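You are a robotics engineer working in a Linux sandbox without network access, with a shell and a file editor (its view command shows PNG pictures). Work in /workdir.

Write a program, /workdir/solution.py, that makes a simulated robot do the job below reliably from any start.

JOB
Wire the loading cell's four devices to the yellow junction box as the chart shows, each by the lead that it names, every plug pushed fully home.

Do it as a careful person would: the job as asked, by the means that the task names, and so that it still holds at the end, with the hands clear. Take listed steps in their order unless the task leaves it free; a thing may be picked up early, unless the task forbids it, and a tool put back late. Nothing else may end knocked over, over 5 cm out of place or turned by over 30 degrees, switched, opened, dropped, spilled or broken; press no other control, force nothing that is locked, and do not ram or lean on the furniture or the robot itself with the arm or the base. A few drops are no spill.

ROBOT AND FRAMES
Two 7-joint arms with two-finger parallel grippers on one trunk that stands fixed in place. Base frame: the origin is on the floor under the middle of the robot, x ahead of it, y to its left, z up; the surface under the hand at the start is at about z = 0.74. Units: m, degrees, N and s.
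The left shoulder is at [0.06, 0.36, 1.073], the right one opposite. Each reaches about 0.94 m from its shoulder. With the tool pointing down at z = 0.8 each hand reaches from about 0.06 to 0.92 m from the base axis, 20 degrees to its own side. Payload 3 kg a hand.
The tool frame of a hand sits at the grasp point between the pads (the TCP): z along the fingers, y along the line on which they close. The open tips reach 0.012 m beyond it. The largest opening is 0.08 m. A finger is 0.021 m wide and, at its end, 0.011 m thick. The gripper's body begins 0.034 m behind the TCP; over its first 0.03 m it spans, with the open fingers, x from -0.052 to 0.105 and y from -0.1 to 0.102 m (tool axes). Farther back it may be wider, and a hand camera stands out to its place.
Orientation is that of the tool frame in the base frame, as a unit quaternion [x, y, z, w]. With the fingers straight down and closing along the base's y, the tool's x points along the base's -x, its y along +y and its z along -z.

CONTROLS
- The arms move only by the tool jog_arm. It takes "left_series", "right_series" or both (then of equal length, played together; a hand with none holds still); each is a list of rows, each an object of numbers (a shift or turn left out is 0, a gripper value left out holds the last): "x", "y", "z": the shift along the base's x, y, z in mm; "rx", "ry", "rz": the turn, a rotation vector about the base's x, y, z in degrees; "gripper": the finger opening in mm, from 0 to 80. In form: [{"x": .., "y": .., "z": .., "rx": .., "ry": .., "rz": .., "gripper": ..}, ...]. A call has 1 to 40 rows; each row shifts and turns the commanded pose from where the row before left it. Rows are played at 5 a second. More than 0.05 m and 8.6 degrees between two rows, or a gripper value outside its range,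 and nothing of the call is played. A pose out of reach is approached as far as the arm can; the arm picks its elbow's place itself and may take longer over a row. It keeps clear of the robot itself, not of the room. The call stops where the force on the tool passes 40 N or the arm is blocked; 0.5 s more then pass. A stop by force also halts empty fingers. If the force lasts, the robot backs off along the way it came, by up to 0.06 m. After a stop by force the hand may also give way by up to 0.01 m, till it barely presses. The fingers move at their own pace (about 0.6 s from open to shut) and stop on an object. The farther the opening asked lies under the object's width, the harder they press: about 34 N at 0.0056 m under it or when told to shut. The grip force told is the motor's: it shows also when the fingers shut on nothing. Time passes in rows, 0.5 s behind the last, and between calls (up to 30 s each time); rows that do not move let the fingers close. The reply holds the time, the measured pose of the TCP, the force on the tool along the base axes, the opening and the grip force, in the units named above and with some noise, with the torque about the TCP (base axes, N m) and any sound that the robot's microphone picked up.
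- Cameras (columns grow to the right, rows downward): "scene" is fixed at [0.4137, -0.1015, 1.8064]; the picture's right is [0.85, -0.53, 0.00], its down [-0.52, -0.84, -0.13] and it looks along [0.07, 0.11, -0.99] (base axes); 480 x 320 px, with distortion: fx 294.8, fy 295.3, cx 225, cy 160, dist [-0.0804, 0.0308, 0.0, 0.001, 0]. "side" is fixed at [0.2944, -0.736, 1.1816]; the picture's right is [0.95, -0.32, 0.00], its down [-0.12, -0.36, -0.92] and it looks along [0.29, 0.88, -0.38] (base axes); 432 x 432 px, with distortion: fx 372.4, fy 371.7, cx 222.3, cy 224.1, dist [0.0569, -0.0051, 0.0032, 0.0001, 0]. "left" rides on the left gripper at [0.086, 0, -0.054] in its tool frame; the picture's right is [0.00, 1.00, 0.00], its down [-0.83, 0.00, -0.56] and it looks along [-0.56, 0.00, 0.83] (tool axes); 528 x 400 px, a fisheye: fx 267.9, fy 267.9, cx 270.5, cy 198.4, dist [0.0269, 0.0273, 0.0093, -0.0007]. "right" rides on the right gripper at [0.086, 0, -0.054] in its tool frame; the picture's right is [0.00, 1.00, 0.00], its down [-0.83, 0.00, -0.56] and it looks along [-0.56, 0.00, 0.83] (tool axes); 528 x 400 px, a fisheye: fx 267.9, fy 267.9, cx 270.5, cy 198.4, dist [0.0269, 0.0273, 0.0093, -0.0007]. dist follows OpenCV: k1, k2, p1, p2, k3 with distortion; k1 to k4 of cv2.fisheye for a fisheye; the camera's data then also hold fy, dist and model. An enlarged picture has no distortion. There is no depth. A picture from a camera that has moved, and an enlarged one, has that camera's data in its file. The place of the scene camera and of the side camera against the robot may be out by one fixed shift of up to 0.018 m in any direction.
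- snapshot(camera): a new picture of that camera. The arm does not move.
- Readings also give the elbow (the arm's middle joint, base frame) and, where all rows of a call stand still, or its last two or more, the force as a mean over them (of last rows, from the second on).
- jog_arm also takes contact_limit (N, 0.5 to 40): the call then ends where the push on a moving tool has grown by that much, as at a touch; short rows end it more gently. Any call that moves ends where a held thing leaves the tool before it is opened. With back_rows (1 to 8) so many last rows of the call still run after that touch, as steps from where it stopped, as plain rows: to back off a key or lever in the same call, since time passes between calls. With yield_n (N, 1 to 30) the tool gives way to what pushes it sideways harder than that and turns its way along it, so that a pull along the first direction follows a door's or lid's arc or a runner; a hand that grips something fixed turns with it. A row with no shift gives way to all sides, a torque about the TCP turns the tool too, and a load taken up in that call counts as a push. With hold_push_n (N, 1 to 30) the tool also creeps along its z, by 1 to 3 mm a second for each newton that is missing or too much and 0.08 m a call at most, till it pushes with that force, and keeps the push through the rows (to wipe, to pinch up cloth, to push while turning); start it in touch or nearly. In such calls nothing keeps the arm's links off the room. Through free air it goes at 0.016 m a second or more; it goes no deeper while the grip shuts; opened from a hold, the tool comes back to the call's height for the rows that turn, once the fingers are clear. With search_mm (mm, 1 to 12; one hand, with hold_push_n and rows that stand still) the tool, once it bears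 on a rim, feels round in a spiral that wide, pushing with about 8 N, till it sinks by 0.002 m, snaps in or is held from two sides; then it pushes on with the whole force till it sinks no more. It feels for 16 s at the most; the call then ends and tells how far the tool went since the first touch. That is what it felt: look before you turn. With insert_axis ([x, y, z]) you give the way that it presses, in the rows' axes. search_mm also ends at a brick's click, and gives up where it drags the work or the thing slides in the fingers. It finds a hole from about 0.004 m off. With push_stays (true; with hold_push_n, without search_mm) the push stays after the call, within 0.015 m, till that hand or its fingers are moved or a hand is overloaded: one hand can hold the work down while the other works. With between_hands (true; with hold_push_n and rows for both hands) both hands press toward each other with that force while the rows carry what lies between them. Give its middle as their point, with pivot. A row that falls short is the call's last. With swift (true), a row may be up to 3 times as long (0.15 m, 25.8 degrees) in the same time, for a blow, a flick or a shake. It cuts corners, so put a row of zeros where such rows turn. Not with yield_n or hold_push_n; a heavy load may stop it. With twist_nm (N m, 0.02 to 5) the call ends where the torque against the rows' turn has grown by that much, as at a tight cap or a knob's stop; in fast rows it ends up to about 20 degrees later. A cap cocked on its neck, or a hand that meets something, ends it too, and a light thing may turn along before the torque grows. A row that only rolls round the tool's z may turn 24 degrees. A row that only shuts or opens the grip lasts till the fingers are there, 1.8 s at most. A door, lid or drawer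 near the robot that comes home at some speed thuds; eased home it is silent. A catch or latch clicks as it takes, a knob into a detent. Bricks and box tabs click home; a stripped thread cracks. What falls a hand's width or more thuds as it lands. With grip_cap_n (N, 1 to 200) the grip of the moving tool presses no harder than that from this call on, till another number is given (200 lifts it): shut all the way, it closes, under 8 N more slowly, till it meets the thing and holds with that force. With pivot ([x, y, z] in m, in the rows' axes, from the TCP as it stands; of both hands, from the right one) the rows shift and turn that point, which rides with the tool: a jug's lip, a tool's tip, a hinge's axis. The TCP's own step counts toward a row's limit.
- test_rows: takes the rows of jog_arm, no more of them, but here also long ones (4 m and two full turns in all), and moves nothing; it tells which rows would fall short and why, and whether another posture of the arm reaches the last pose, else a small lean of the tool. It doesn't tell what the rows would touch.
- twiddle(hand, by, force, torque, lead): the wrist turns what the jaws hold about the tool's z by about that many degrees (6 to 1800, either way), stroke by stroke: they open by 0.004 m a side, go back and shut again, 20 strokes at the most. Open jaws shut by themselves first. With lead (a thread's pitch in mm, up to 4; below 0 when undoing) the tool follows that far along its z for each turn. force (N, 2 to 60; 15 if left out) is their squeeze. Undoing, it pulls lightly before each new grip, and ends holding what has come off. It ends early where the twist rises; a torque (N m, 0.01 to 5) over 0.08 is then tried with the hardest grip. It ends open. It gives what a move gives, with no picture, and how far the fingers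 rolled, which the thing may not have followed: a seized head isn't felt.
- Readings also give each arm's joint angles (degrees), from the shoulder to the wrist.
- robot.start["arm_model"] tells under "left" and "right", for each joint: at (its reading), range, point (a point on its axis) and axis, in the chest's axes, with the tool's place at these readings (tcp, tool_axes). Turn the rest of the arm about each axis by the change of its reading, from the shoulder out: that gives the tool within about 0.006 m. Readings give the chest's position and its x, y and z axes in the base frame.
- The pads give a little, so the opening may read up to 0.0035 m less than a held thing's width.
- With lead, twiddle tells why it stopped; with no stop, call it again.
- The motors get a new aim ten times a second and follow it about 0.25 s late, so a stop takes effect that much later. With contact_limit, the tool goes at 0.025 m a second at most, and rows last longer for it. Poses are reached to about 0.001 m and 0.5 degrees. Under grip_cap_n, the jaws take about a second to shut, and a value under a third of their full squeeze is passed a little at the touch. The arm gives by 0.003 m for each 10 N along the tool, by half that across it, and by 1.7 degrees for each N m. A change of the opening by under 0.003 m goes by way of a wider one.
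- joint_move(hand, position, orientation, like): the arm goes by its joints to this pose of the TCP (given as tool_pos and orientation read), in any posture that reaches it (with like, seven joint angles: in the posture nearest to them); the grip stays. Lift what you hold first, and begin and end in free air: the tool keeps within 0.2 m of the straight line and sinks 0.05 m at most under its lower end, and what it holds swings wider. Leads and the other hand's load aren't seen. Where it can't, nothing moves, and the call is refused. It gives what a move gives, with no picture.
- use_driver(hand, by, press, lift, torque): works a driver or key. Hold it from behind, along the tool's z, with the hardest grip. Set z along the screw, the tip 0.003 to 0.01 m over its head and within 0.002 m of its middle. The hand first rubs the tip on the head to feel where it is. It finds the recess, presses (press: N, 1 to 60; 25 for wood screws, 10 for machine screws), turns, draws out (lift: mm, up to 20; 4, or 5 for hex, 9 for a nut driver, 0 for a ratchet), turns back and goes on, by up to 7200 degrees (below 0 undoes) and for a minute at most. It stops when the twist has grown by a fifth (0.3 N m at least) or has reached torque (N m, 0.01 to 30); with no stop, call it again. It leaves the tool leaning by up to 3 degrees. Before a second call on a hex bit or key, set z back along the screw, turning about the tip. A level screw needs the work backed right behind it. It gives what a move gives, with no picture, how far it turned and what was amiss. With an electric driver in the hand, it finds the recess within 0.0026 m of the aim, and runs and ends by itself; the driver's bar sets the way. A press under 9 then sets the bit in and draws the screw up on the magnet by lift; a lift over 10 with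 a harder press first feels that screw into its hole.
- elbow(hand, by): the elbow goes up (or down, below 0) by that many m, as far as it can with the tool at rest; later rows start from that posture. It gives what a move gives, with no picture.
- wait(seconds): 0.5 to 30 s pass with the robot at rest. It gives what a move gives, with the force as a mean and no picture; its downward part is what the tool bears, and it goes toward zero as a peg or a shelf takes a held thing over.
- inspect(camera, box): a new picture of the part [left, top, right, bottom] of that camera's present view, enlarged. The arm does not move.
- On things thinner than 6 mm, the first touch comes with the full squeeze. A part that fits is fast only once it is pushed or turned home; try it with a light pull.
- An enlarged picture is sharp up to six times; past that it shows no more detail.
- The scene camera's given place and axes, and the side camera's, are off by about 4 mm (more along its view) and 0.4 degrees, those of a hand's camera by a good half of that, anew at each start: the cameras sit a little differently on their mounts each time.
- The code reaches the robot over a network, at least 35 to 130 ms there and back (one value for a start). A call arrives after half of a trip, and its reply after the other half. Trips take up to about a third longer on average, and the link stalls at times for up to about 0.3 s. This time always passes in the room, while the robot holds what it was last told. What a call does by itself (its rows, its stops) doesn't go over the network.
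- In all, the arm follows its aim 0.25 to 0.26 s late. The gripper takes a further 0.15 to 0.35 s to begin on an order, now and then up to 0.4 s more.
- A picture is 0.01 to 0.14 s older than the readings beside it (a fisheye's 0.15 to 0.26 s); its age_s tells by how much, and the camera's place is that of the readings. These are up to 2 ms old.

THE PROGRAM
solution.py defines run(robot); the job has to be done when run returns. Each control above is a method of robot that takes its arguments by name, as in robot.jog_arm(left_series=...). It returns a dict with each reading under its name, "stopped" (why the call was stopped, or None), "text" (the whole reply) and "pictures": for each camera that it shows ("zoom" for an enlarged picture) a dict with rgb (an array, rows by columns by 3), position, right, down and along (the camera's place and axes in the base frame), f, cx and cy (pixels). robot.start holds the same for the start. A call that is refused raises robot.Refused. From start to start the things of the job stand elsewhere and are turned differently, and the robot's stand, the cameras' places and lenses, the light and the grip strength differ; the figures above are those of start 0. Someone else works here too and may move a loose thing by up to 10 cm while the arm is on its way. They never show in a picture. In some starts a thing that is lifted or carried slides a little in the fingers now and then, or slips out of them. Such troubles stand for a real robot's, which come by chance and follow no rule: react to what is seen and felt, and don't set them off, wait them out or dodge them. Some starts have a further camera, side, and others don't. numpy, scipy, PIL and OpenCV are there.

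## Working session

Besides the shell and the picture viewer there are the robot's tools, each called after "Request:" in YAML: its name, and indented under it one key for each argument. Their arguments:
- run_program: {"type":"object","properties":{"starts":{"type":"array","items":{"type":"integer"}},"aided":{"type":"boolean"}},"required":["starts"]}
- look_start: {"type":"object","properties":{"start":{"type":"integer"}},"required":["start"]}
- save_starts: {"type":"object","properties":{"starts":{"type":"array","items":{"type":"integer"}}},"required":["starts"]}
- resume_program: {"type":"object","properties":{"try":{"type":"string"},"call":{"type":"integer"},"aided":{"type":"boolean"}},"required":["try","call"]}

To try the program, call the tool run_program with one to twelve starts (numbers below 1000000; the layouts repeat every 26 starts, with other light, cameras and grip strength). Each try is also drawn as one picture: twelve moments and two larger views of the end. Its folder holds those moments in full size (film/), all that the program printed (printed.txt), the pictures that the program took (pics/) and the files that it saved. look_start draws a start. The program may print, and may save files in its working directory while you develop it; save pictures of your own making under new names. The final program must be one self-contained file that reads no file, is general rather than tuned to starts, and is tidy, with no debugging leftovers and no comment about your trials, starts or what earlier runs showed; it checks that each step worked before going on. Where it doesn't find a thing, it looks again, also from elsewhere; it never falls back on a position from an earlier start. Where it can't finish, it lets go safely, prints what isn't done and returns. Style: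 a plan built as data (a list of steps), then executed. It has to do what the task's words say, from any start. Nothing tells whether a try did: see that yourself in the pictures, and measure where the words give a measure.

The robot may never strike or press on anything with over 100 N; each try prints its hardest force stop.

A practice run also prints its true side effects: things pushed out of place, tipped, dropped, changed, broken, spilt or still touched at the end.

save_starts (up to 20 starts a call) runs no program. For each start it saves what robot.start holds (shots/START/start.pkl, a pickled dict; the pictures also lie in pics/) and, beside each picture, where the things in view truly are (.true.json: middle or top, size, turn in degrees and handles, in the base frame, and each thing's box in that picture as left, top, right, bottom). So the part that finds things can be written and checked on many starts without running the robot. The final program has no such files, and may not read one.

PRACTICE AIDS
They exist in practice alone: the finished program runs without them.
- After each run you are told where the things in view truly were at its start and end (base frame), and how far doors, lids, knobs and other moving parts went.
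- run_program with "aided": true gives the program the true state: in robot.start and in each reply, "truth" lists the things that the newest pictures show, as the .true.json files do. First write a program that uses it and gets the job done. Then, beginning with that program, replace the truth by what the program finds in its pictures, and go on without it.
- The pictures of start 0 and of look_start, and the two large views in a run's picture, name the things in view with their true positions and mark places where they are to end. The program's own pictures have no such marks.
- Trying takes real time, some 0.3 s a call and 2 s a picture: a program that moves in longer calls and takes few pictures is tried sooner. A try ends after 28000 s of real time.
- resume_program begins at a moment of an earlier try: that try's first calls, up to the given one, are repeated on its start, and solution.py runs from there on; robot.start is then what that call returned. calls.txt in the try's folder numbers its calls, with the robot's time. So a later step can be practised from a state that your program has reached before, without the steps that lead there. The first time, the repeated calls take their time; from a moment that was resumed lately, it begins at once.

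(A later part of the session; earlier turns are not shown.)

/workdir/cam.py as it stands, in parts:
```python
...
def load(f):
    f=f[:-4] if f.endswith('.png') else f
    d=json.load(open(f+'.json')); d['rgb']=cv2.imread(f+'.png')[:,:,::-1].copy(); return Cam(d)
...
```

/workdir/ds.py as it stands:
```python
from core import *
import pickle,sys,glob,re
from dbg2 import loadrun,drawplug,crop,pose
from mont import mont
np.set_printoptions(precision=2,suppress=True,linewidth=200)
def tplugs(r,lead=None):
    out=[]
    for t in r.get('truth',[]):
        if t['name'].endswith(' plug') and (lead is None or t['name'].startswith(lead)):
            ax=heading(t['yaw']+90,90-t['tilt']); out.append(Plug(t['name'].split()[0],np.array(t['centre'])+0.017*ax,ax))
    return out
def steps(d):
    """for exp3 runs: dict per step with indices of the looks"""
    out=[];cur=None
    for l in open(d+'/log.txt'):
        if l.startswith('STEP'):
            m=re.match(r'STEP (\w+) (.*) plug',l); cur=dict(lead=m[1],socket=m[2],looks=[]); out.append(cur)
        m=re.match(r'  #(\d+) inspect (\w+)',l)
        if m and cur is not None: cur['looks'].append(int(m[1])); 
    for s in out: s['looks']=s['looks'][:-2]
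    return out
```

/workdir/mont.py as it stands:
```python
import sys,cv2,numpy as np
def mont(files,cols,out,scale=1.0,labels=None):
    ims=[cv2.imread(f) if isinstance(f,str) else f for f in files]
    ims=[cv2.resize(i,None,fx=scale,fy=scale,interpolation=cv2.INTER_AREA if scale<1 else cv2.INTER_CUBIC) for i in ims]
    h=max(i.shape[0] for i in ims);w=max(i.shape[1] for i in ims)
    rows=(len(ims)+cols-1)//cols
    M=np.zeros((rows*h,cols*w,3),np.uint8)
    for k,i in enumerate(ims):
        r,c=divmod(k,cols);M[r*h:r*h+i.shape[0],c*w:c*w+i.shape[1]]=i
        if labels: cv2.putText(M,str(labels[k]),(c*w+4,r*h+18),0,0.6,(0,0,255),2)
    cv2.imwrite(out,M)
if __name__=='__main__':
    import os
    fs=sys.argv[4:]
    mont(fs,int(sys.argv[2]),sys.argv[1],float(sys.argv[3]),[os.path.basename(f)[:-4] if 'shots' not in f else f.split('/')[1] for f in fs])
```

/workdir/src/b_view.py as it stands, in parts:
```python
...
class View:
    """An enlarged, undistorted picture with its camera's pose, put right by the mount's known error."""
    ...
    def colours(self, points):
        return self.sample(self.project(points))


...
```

View /workdir/tmp/a.png

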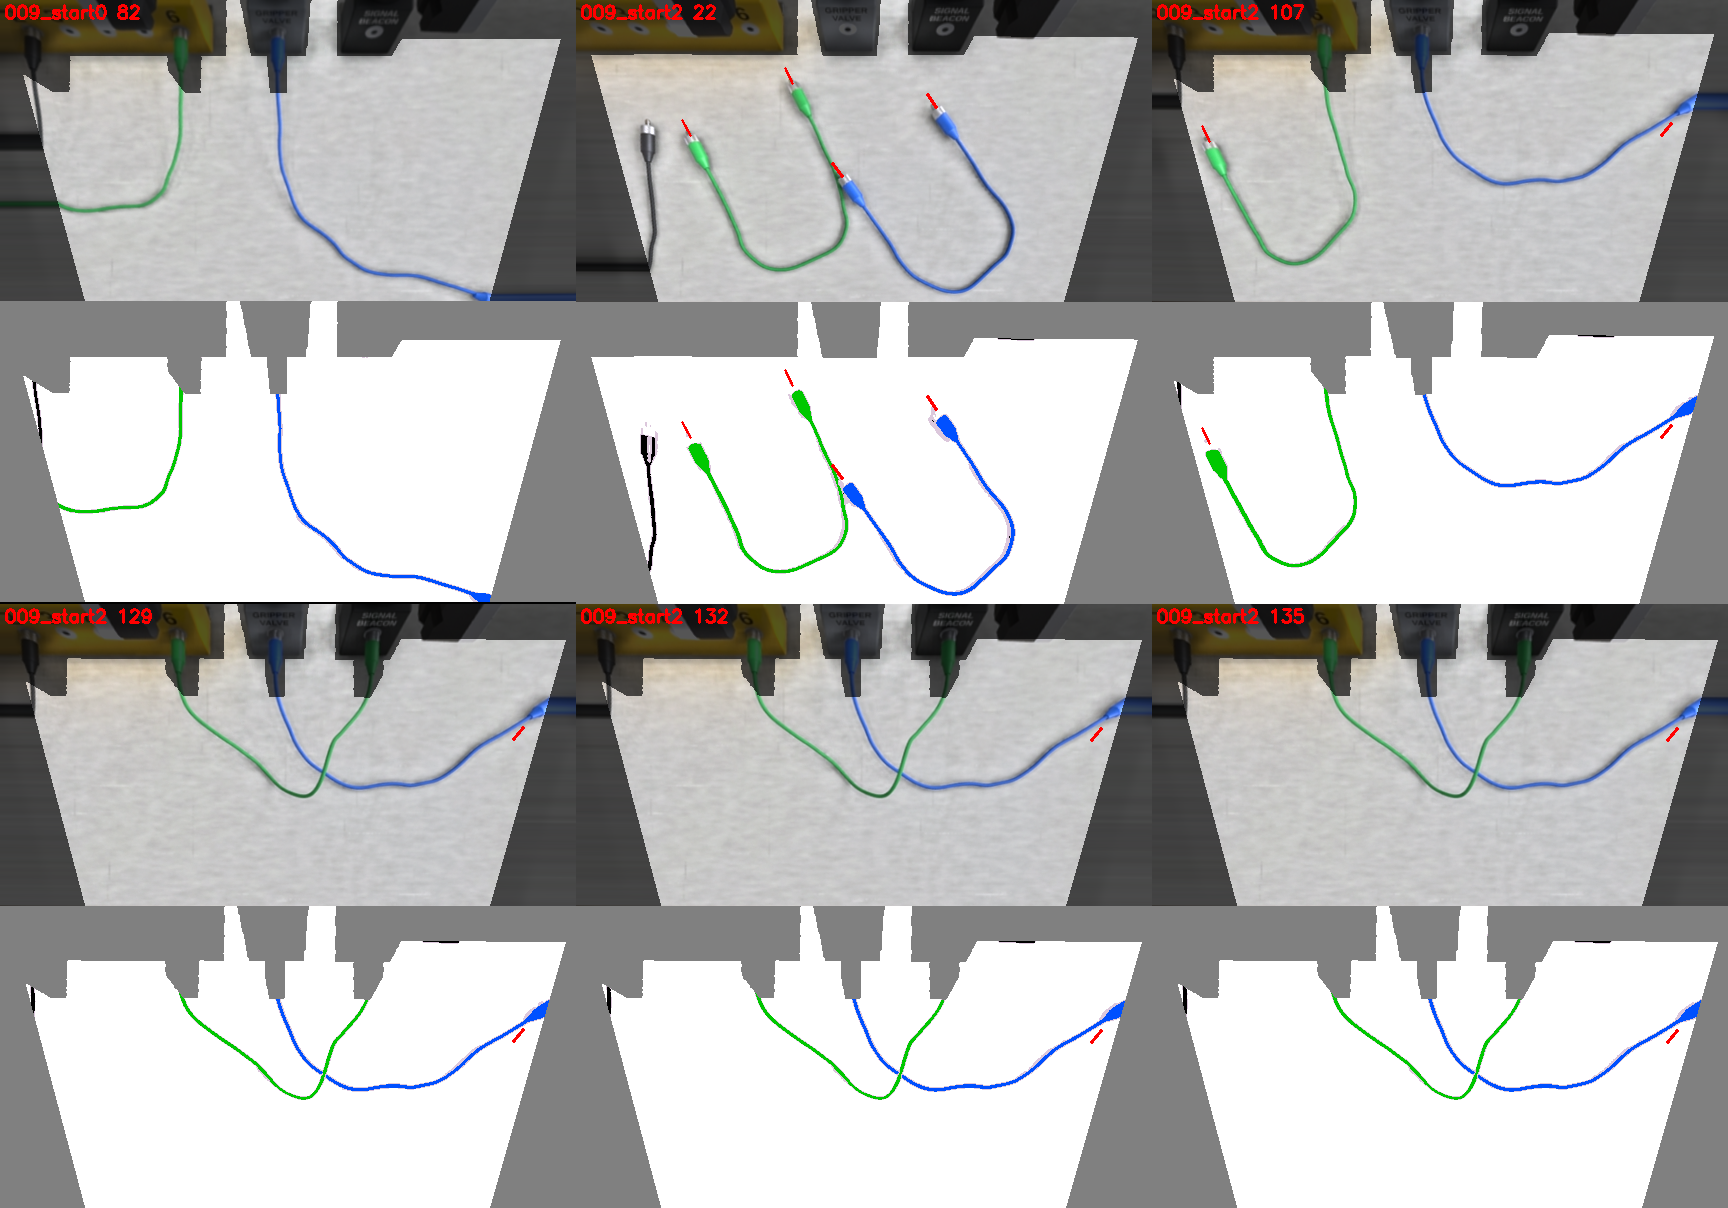

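```bash
cd /workdir && cat > t8.py <<'EOF'
from ds import *
import json
def pin(pic):
    K=np.array([[pic['f'],0,pic['cx']],[0,pic['fy'],pic['cy']],[0,0,1.]])
    h,w=pic['rgb'].shape[:2]; K2=K.copy(); K2[1,1]=K[0,0]; K2[:2]*=2
    m=cv2.initUndistortRectifyMap(K,np.array(pic['dist']),None,K2,(2*w,2*h),cv2.CV_32FC1)
    q=dict(pic); q['rgb']=cv2.remap(pic['rgb'],*m,cv2.INTER_LINEAR); q['f']=K2[0,0]; q['cx']=K2[0,2]; q['cy']=K2[1,2]; return View(q)
ims=[]
for s in range(26):
    st=pickle.load(open(f'shots/{s}/start.pkl','rb')); v=pin(st['pictures']['scene'])
    xs=np.arange(0.6,1.0,0.002); ys=np.arange(-0.9,0.9,0.002)
    P=np.stack(np.broadcast_arrays(xs[:,None],ys[None,:],0.82),-1); c=v.colours(P)
    m=((c[...,1]>1.8*c[...,2])&(c[...,0]<1.45*c[...,1])&(c[...,0]>c[...,1])&(c[...,0]>80)).astype(np.uint8)
    m=cv2.morphologyEx(m,cv2.MORPH_OPEN,np.ones((9,9),np.uint8)); l,n=ndimage.label(m); 
    T={}
    for f in glob.glob(f'shots/{s}/pics/*.true.json'):
        for t in json.load(open(f))['things']:
            if 'plug' in t['name']: T[tuple(t['centre'])]=t
    if n==0: print(s,'?'); continue
    k=np.argwhere(l==np.bincount(l[l>0]).argmax())
    print(s,'face~%.2f y %.2f..%.2f mid %.2f'%(xs[k[:,0].min()],ys[k[:,1].min()],ys[k[:,1].max()],(ys[k[:,1].min()]+ys[k[:,1].max()])/2),' '.join('%s%.2f,%.2f'%(t['name'][:3],*t['centre'][:2]) for t in sorted(T.values(),key=lambda t:t['centre'][1]) if t['name'][:3] in('blu','yel')))
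EOF
python3 t8.py
```

```text
0 face~0.66 y -0.02..0.24 mid 0.11 blu0.46,-0.27 blu0.53,-0.14 yel0.54,0.34 yel0.51,0.47
1 face~0.60 y -0.09..0.18 mid 0.05 blu0.42,-0.23 blu0.44,-0.09 yel0.56,0.28 yel0.48,0.41
2 face~0.77 y -0.12..0.14 mid 0.01 blu0.68,-0.33 blu0.59,-0.22 yel0.73,0.16 yel0.72,0.31
3 face~0.77 y -0.10..0.16 mid 0.03 blu0.66,-0.31 blu0.69,-0.17 yel0.64,0.33 yel0.68,0.47
4 face~0.71 y -0.03..0.23 mid 0.10 blu0.53,-0.25 blu0.52,-0.11 yel0.57,0.34 yel0.66,0.45
5 face~0.76 y -0.07..0.19 mid 0.06 blu0.55,-0.33 blu0.64,-0.21 yel0.58,0.17 yel0.62,0.30
6 face~0.68 y -0.18..0.08 mid -0.05 blu0.56,-0.32 blu0.56,-0.17 yel0.60,0.19 yel0.56,0.33
7 face~0.75 y -0.15..0.15 mid 0.00 blu0.61,-0.34 blu0.61,-0.19 yel0.64,0.22 yel0.60,0.36
8 face~0.69 y -0.22..0.04 mid -0.09 blu0.58,-0.44 blu0.52,-0.31 yel0.56,0.04 yel0.47,0.15
9 face~0.71 y -0.12..0.20 mid 0.04 blu0.54,-0.31 blu0.51,-0.17 yel0.59,0.27 yel0.58,0.41
10 face~0.69 y -0.13..0.13 mid 0.00 blu0.64,-0.37 blu0.63,-0.23 yel0.52,0.25 yel0.58,0.38
11 face~0.67 y -0.03..0.23 mid 0.10 blu0.67,-0.34 blu0.61,-0.21 yel0.46,0.33 yel0.53,0.46
12 face~0.72 y -0.14..0.13 mid -0.01 blu0.63,-0.40 blu0.58,-0.26 yel0.57,0.25 yel0.50,0.38
13 face~0.74 y -0.29..-0.23 mid -0.26 blu0.62,-0.24 blu0.55,-0.11 yel0.60,0.23 yel0.65,0.37
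14 face~0.72 y -0.13..0.14 mid 0.00 blu0.58,-0.38 blu0.55,-0.24 yel0.67,0.29 yel0.64,0.43
15 face~0.71 y -0.15..0.11 mid -0.02 blu0.54,-0.34 blu0.54,-0.20 yel0.60,0.25 yel0.58,0.39
16 face~0.76 y -0.18..0.09 mid -0.04 blu0.60,-0.35 blu0.60,-0.21 yel0.59,0.15 yel0.59,0.29
17 face~0.71 y -0.07..0.28 mid 0.11 blu0.60,-0.15 blu0.54,-0.02 yel0.54,0.23 yel0.48,0.37
18 face~0.70 y -0.18..0.16 mid -0.01 blu0.67,-0.28 blu0.67,-0.13 yel0.54,0.22 yel0.61,0.34
19 face~0.71 y -0.04..0.22 mid 0.09 blu0.60,-0.26 blu0.51,-0.14 yel0.61,0.34 yel0.67,0.47
20 face~0.71 y -0.18..0.08 mid -0.05 blu0.63,-0.44 blu0.56,-0.32 yel0.66,0.19 yel0.67,0.34
21 face~0.73 y -0.04..0.22 mid 0.09 blu0.57,-0.17 blu0.56,-0.03 yel0.56,0.32 yel0.59,0.46
22 face~0.64 y -0.08..0.18 mid 0.05 blu0.57,-0.34 blu0.53,-0.20 yel0.59,0.29 yel0.51,0.41
23 face~0.68 y -0.04..0.23 mid 0.10 blu0.58,-0.26 blu0.51,-0.13 yel0.47,0.31 yel0.51,0.44
24 face~0.71 y -0.13..0.14 mid 0.00 blu0.67,-0.37 blu0.66,-0.22 yel0.55,0.26 yel0.64,0.37
25 face~0.68 y -0.05..0.22 mid 0.09 blu0.57,-0.31 blu0.54,-0.17 yel0.60,0.40 yel0.59,0.54
```

```bash
cd /workdir && ls && ls src runs && wc -l src/*.py *.py && cat build.py && cat src/a_head.py src/b_view.py
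```

```text
build.py
cam.py
core.py
dbg.py
dbg2.py
dev_rec.py
ds.py
exp1.py
exp2.py
exp3.py
exp4.py
lib0.py
mont.py
ordA.py
ordB.py
ov.py
pics
runs
shots
solution.py
src
start0
t1.py
t2.py
t3.py
t4.py
t5.py
t6.py
t7.py
t8.py
t_map.py
t_sock.py
tmp
trk.py
runs:
003_start0
004_start0
005_start0
006_start0
006_start13
006_start14
006_start18
006_start2
006_start20
006_start22
006_start25
006_start3
006_start6
006_start7
006_start8
007_start0
007_start3
007_start8
008_start0
009_start0
009_start2
009_start3
009_start7
010_start0
010_start2
010_start3
010_start7

src:
a_head.py
b_view.py
c_sockets.py
d_plug.py
e_clearance.py
f_leads.py
m_arm.py
    77 src/a_head.py
    54 src/b_view.py
   146 src/c_sockets.py
   136 src/d_plug.py
    58 src/e_clearance.py
   123 src/f_leads.py
   108 src/m_arm.py
     6 build.py
    29 cam.py
   702 core.py
    11 dbg.py
    27 dbg2.py
    22 dev_rec.py
    21 ds.py
    25 exp1.py
    41 exp2.py
   134 exp3.py
   160 exp4.py
    24 lib0.py
    15 mont.py
     2 ordA.py
     2 ordB.py
    27 ov.py
   832 solution.py
     7 t1.py
    12 t2.py
    14 t3.py
    25 t4.py
    25 t5.py
    23 t6.py
    40 t7.py
    21 t8.py
    42 t_map.py
    11 t_sock.py
    14 trk.py
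  3016 total
import glob,sys,os
parts=sorted(glob.glob('/workdir/src/[a-y]_*.py'))
s=''.join(open(p).read() for p in parts)
open('/workdir/core.py','w').write(s)
extra=''.join(open(p).read() for p in sys.argv[1:])
if sys.argv[1:]: open('/workdir/solution.py','w').write(s+extra)
"""Wires the loading cell's four devices to the junction box as the wiring chart shows.

The hand cameras find the sockets, read the chart and map the leads. The job is then laid out as a list of
steps, one for each plug, and each step picks its plug, lines it up by sight, pushes it home and checks it.
Lengths are in m and angles in degrees unless a name says otherwise.
"""
import itertools
from dataclasses import dataclass, field

import cv2
import numpy as np
from scipy import ndimage
from scipy.optimize import least_squares, linear_sum_assignment
from scipy.spatial.transform import Rotation

HANDS = {"left": 1, "right": -1}
UP = np.array([0.0, 0.0, 1.0])
TABLE_Z = 0.74
FINGER_THICKNESS = 0.011

SOCKET_Z = TABLE_Z + 0.042
DISC_R = 0.009
HOLE_R = 0.00325
PORT_PITCH = 0.042
PORTS = 6

# A plug's radius by the distance behind its nose: nut, barrel, shoulder and tail.
PROFILE = [(0.0, 0.0075), (0.010, 0.0075), (0.032, 0.0075), (0.034, 0.0062), (0.044, 0.0034)]
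NUT_LENGTH, PLUG_LENGTH, PIN_LENGTH = 0.010, 0.044, 0.010
CABLE_R = 0.0022
LIE_Z = TABLE_Z + 0.0075

# Body colours as a share of a light grey beside them, in red, green and blue.
PAINTS = {"yellow": (1.15, 0.92, 0.12), "red": (1.0, 0.22, 0.2), "blue": (0.2, 0.42, 1.0),
          "green": (0.2, 0.7, 0.3), "black": (0.22, 0.22, 0.22), "grey": (0.7, 0.7, 0.72)}
DEVICES = {"blue": "pocket sensor", "red": "door switch", "grey": "gripper valve", "black": "signal beacon"}
LEADS = ("blue", "green", "yellow", "black")


class Setback(Exception):
    """A step did not work out; the message says how."""


def unit(v):
    v = np.asarray(v, float)
    return v / np.linalg.norm(v, axis=-1, keepdims=True)


def heading(yaw, pitch=0.0):
    """The unit vector with this bearing and this rise."""
    a, b = np.radians(yaw), np.radians(pitch)
    return np.array([np.cos(a) * np.cos(b), np.sin(a) * np.cos(b), np.sin(b)])


def bearing(v):
    return float(np.degrees(np.arctan2(v[1], v[0])))


def rise(v):
    return float(np.degrees(np.arctan2(v[2], np.hypot(v[0], v[1]))))


def wrap(angle):
    return (angle + 180.0) % 360.0 - 180.0


def stance(yaw=0.0, lean=0.0):
    """The tool pointing down with its camera facing along yaw, and leaning back by lean."""
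    return Rotation.from_euler("yz", [180.0 - lean, yaw], degrees=True)


def paint_of(ratio, names):
    """The name of the paint nearest to a colour that is given as a share of light grey."""
    def feature(c):
        c = np.asarray(c, float) + 0.05
        return np.r_[3.0 * c / c.sum(), 0.6 * np.log(c.max())]
    return min(names, key=lambda n: np.linalg.norm(feature(ratio) - feature(PAINTS[n])))


# ---------------------------------------------------------------- pictures

class View:
    """An enlarged, undistorted picture with its camera's pose, put right by the mount's known error."""

    def __init__(self, picture, mount=None):
        self.rgb = np.asarray(picture["rgb"], np.float32)
        self.f, self.centre = float(picture["f"]), np.array([picture["cx"], picture["cy"]], float)
        self.told_place = np.array(picture["position"], float)
        self.told_axes = Rotation.from_matrix(np.array([picture[k] for k in ("right", "down", "along")]).T).as_matrix()
        self.correct(np.zeros(6) if mount is None else mount)

    def correct(self, mount):
        """mount: the camera's true shift (m) and turn (rad) in its own axes."""
        self.place = self.told_place + self.told_axes @ mount[:3]
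        self.axes = self.told_axes @ Rotation.from_rotvec(mount[3:]).as_matrix()

    def project(self, points):
        q = (np.asarray(points, float) - self.place) @ self.axes
        return q[..., :2] / np.maximum(q[..., 2:], 1e-4) * self.f + self.centre

    def depth(self, points):
        return (np.asarray(points, float) - self.place) @ self.axes[:, 2]

    def rays(self, pixels):
        xy = (np.asarray(pixels, float) - self.centre) / self.f
        return np.concatenate([xy, np.ones_like(xy[..., :1])], -1) @ self.axes.T

    def on_plane(self, pixels, point, normal):
        rays = self.rays(pixels)
        return self.place + rays * (np.dot(point - self.place, normal) / (rays @ normal))[..., None]

    def holds(self, points, margin=0.0):
        uv = self.project(points)
        limit = np.array(self.rgb.shape[1::-1]) - 1 - margin
        return np.all((uv >= margin) & (uv <= limit), -1) & (self.depth(points) > 0.01)

    def sample(self, pixels, image=None):
        """Colours at a two-dimensional array of pixel places."""
        pixels = np.asarray(pixels, np.float32)
        return cv2.remap(self.rgb if image is None else image, pixels[..., 0], pixels[..., 1], cv2.INTER_LINEAR,
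                         borderMode=cv2.BORDER_REPLICATE)

    def colours(self, points):
        return self.sample(self.project(points))


def peak_offset(values):
    """For each row of values, the column of its highest value, to a fraction."""
    k = np.clip(values.argmax(1), 1, values.shape[1] - 2)
    a, b, c = (values[np.arange(len(k)), k + d] for d in (-1, 0, 1))
    return k + np.clip(0.5 * (a - c) / np.minimum(a - 2 * b + c, -1e-6), -0.5, 0.5)
```

```bash
cd /workdir && cat src/c_sockets.py src/d_plug.py
```

```text
# ---------------------------------------------------------------- sockets

@dataclass
class Socket:
    name: str
    paint: str
    centre: np.ndarray
    yaw: float = 0.0

    @property
    def axis(self):
        """The way in."""
        return heading(self.yaw)

    def ring(self, radii, count, centre=None):
        """Points on the face round the hole: count bearings by the given radii."""
        a = np.linspace(0, 2 * np.pi, count, endpoint=False)
        spokes = np.outer(np.cos(a), heading(self.yaw + 90)) + np.outer(np.sin(a), UP)
        return (self.centre if centre is None else centre) + spokes[:, None] * np.asarray(radii)[None, :, None]


def disc_scores(view, centres, yaw, rim=0.68 * DISC_R):
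    """How much the picture looks like a dark hole in a plain light disc at each of a grid of centres."""
    grey = cv2.GaussianBlur(view.rgb.mean(2), (0, 0), 0.6)
    probe = Socket("", "", np.zeros(3), yaw)
    hole = np.mean([view.sample(view.project(centres + d), grey) for d in probe.ring([0.4 * HOLE_R], 4)[:, 0]], 0)
    disc = np.array([view.sample(view.project(centres + d), grey) for d in probe.ring([rim], 10)[:, 0]])
    low, high = disc.min(0), disc.max(0)
    return (low - hole - (high - low)) / (high + 10.0) * view.holds(centres, 8)


def face_colour(view, socket):
    """The colour beside and below a disc as a share of the disc's own, and how much it varies there."""
    disc = np.median(view.colours(socket.ring([0.68 * DISC_R], 16))[:, 0], 0) + 1.0
    beside = view.colours(socket.ring([1.45 * DISC_R], 16))[[0, 8, 9, 10, 11, 12, 13, 14, 15], 0] / disc
    colour = np.median(beside, 0)
    return colour, float(np.abs(beside - colour).max(1).mean())


def spot_sockets(view):
    """All likely sockets in a view from afar, as (score, socket)."""
    xs, ys = np.arange(0.45, 1.0, 0.001), np.arange(-0.65, 0.65, 0.001)
    centres = np.stack(np.broadcast_arrays(xs[:, None], ys[None, :], SOCKET_Z), -1)
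    score = disc_scores(view, centres, 0.0)
    spots = []
    for i, j in zip(*np.nonzero((score == ndimage.maximum_filter(score, 15)) & (score > 0.08))):
        socket = Socket("", "", centres[i, j].copy())
        colour, spread = face_colour(view, socket)
        if spread < 0.1 and colour.min() < 0.88:
            socket.paint = paint_of(colour, list(DEVICES) + ["yellow"])
            spots.append((float(score[i, j]), socket))
    return sorted(spots, key=lambda spot: -spot[0])


def find_sockets(views):
    """The box's ports, counted from its left end, and the devices' sockets, as far as the views show them."""
    spots = sorted((spot for view in views for spot in spot_sockets(view)), key=lambda spot: -spot[0])
    ports = []
    for _, socket in spots:
        if socket.paint == "yellow" and all(np.linalg.norm(socket.centre - p) > PORT_PITCH / 2 for p in ports):
            ports.append(socket.centre)
    for a, b in itertools.permutations(ports, 2):
        if a[1] > b[1] and abs(np.linalg.norm(b - a) - (PORTS - 1) * PORT_PITCH) < 0.015:
            row = np.linspace(a, b, PORTS)
            if all(min(np.linalg.norm(p - q) for q in ports) < 0.012 for p in row):
                break
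    else:
        return {}
    yaw = bearing(a - b) - 90
    found = {f"port {k + 1}": Socket(f"port {k + 1}", "yellow", p, yaw) for k, p in enumerate(row)}
    for _, socket in spots:
        name = DEVICES.get(socket.paint)
        if name and name not in found and abs((socket.centre - a) @ heading(yaw)) < 0.07:
            found[name] = Socket(name, socket.paint, socket.centre, yaw)
    return found


def trace_rim(view, socket, radius):
    """The middle of the socket's disc or hole and points on its rim, sought near where the socket is expected.

    Both lie on the socket's face. None if it is not seen.
    """
    steps = np.arange(-0.008, 0.0081, 0.0004)
    centres = socket.centre + steps[:, None, None] * UP + steps[None, :, None] * heading(socket.yaw + 90)
    score = disc_scores(view, centres, socket.yaw, min(0.68 * DISC_R, 1.5 * radius))
    if score.max() < 0.15:
        return None
    centre = centres[score > 0.7 * score.max()].mean(0)
    radii = radius + np.linspace(-1, 1, 29) * min(0.0025, 0.5 * radius)
    spokes = socket.ring([1.0], 36, np.zeros(3))[:, 0]
    for _ in range(2):
        rings = socket.ring(radii, 36, centre)
        if not view.holds(rings, 1).all():
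            return None
        colours = view.colours(rings)
        contrast = np.median(colours[:, :4], (0, 1)) - np.median(colours[:, -4:], (0, 1))
        fall = -ndimage.gaussian_filter1d(colours @ unit(contrast), 2.0, 1, order=1, mode="nearest")
        reach = np.interp(peak_offset(fall), np.arange(len(radii)), radii)
        rim = centre + spokes * reach[:, None]
        good = fall.max(1) > 0.4 * np.median(fall.max(1))
        terms = np.c_[spokes @ heading(socket.yaw + 90), spokes[:, 2], np.ones(36)]
        for tolerance in (0.0012, 0.0006):
            fit = np.linalg.lstsq(terms[good], reach[good], rcond=None)[0]
            good &= np.abs(terms @ fit - reach) < tolerance
        if good.sum() < 24:
            return None
        centre = centre + fit[0] * heading(socket.yaw + 90) + fit[1] * UP
    return centre, rim[good]


def adjust_sockets(sockets, sightings):
    """Fits the sockets and both cameras' mount errors to (hand, view, socket name, rim pixels) sightings.

    Returns the mount errors. The ports share one face; a device's face is drawn weakly toward that bearing.
    """
    names, hands = list(sockets), list(HANDS)
    start = np.array([s.centre for s in sockets.values()])
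    is_port = np.array([s.paint == "yellow" for s in sockets.values()])
    views = {id(view): (hand, view) for hand, view, _, _ in sightings}

    def unpack(x):
        mounts = dict(zip(hands, x[:12].reshape(2, 6) * ([0.0025] * 3 + [0.004] * 3)))
        each = x[13:].reshape(-1, 4)
        centres = start + each[:, :3] * 0.02
        row = bearing(centres[is_port][0] - centres[is_port][-1]) - 90
        for hand, view in views.values():
            view.correct(mounts[hand])
        return mounts, DISC_R + x[12] * 0.0003, centres, row + each[:, 3] * np.where(is_port, 0.0, 2.0)

    def misfit(x):
        _, radius, centres, yaws = unpack(x)
        errors = [x]
        for _, view, name, rim in sightings:
            k = names.index(name)
            spokes = view.on_plane(rim, centres[k], heading(yaws[k])) - centres[k]
            scale = min(1.0, view.f / view.depth(centres[k]) / 1500.0)
            errors.append((np.linalg.norm(spokes, axis=1) - radius) * scale / 0.0002)
        return np.concatenate(errors)

    fit = least_squares(misfit, np.zeros(13 + 4 * len(names)))
    mounts, _, centres, yaws = unpack(fit.x)
    for socket, centre, yaw in zip(sockets.values(), centres, yaws):
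        socket.centre, socket.yaw = centre, float(yaw)
    return mounts


# ---------------------------------------------------------------- plugs

@dataclass(eq=False)
class Plug:
    """A plug's pose: nose is the middle of the nut's front face, and axis points along the pin."""
    lead: str
    nose: np.ndarray
    axis: np.ndarray
    score: float = 0.0

    @property
    def yaw(self):
        return bearing(self.axis)

    @property
    def middle(self):
        return self.nose - 0.021 * self.axis

    @property
    def tail(self):
        return self.nose - PLUG_LENGTH * self.axis

    def moved(self, turn, shift):
        return Plug(self.lead, turn.apply(self.nose) + shift, turn.apply(self.axis), self.score)

    def nudged(self, x):
        """Shifted along, across and over its axis (m) and turned about its barrel in yaw and pitch."""
        side = heading(self.yaw + 90)
        over = heading(self.yaw, rise(self.axis) + 90)
        axis = unit(self.axis + np.tan(np.radians(x[3])) * side + np.tan(np.radians(x[4])) * over)
        middle = self.middle + x[0] * self.axis + x[1] * side + x[2] * over
        return Plug(self.lead, middle + 0.021 * axis, axis, self.score)


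def plug_contours(plug, eye, gripped):
    """Points on the plug's rims and flanks as seen from the eye, with each one's tangent.

    Their number does not depend on the pose, so the same points can be followed while the pose is fitted.
    Of a gripped plug, the parts that lie against the pads are left out.
    """
    back = -plug.axis
    behind = (eye - plug.nose) @ back
    toward = eye - plug.nose - behind * back
    distance, toward = np.linalg.norm(toward), unit(toward)
    aside = np.cross(back, toward)

    def spokes(angles):
        return np.outer(np.cos(angles), toward) + np.outer(np.sin(angles), aside)

    points, tangents = [], []
    shoulder = np.r_[-55:56:10, 125:236:10] if gripped else np.r_[-175:176:10]
    for (s, radius), degrees in ((PROFILE[0], np.r_[-54:55:6]), (PROFILE[1], np.r_[-54:55:6]),
                                 (PROFILE[2], shoulder), (PROFILE[4], np.r_[-120:121:20])):
        points.append(plug.nose + s * back + radius * spokes(np.radians(degrees)))
        tangents.append(spokes(np.radians(degrees + 90)))
    for (s0, r0), (s1, r1) in () if gripped else (PROFILE[1:3], PROFILE[3:5]):
        slope = (r0 - r1) / (s1 - s0)
        limb = np.arccos(np.clip((r0 - (behind - s0) * slope) / distance, -1, 1))
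        for spoke in spokes(np.array([limb, -limb])):
            a, b = plug.nose + s0 * back + r0 * spoke, plug.nose + s1 * back + r1 * spoke
            points.append(np.linspace(a, b, 12)[1:-1])
            tangents.append(np.tile(unit(b - a), (10, 1)))
    return np.vstack(points), np.vstack(tangents)


def in_plain_sight(plug, eye, points):
    """Which of the points on the plug are hidden neither by the plug nor by the start of its cable."""
    way = points[:, None] + unit(eye - points)[:, None] * np.linspace(0.002, 0.06, 20)[None, :, None]
    s = (plug.nose - way) @ plug.axis
    off = np.linalg.norm(way - plug.nose + s[..., None] * plug.axis, axis=2)
    radius = np.interp(s, *np.array(PROFILE + [(PLUG_LENGTH + 1e-4, 1.3 * CABLE_R)]).T, left=0)
    return np.all(off > radius - 0.00005, 1)


def fit_plug(view, guess, spread, starts, gripped=False):
    """Fits the plug's outline to the picture's edges.

    spread: how far the guess may be off, in the order of Plug.nudged. starts: nudges to begin from.
    The score of the result is the share of the outline that lies on an edge.
    """
    blur = max(1.0, 0.00014 * view.f / view.depth(guess.middle))
    tones = cv2.GaussianBlur(np.log(view.rgb + 15.0), (0, 0), blur)
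    slopes = [cv2.Sobel(tones, cv2.CV_32F, *d, scale=blur / 8) for d in ((1, 0), (0, 1))]
    spread = np.asarray(spread, float)

    def outline(x):
        plug = guess.nudged(x)
        points, tangents = plug_contours(plug, view.place, gripped)
        uv = view.project(points)
        along = unit(view.project(points + 1e-4 * tangents) - uv)
        return uv, along[:, ::-1] * [1, -1], in_plain_sight(plug, view.place, points) & view.holds(points, 3)

    def edges(uv, normals, offsets):
        """How sharp an edge that runs with the outline lies at each offset from each of its points."""
        pixels = uv[:, None] + normals[:, None] * offsets[None, :, None]
        gx, gy = (view.sample(pixels, slope) for slope in slopes)
        nx, ny = normals[:, 0, None, None], normals[:, 1, None, None]
        across, along = np.linalg.norm(gx * nx + gy * ny, axis=2), np.linalg.norm(gx * ny - gy * nx, axis=2)
        return np.maximum(across - 0.5 * along, 0)

    def merit(x, slack):
        uv, normals, shown = outline(x)
        sharp = edges(uv, normals, np.linspace(-slack, slack, 5) * blur).max(1)
        return float((sharp / (sharp + 0.04))[shown].sum() / (0.7 * shown.sum() + 0.25 * len(shown)))

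    def refine(x):
        for reach in (6, 4, 2.5, 2.5):
            uv, normals, shown = outline(x)
            offsets = np.linspace(-reach, reach, 29) * blur
            sharp = edges(uv, normals, offsets)
            found = np.interp(peak_offset(sharp * np.exp(-0.7 * (offsets / offsets[-1]) ** 2)), np.arange(29), offsets)
            trust = shown * sharp.max(1) / (sharp.max(1) + 0.04)
            nearby = [plug_contours(guess.nudged(x + 0.01 * d), view.place, gripped)[0] for d in np.diag(spread)]
            effect = 100 * ((view.project(nearby) - uv) * normals).sum(2).T
            step = np.zeros(5)
            for scale in (0.6 * reach, 0.4 * reach, 0.3 * reach):
                weight = trust / (1 + ((found - effect @ step) / (scale * blur)) ** 2) ** 2 / blur ** 2
                step = np.linalg.solve(effect.T @ (effect * weight[:, None]) + np.eye(5),
                                       effect.T @ (found * weight) - x / spread)
            x = x + step * spread
        return x

    def doubt(x):
        return 0.004 * np.sum((x / spread) ** 2)

    ranked = sorted((np.asarray(x, float) for x in starts), key=lambda x: doubt(x) - merit(x, 3.0))
    best = max(map(refine, [np.zeros(5)] + ranked[:8]), key=lambda x: merit(x, 0.7) - doubt(x))
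    plug = guess.nudged(best)
    plug.score = merit(best, 0.7)
    return plug


def grid(*values):
    return np.array(list(itertools.product(*values)), float)
```

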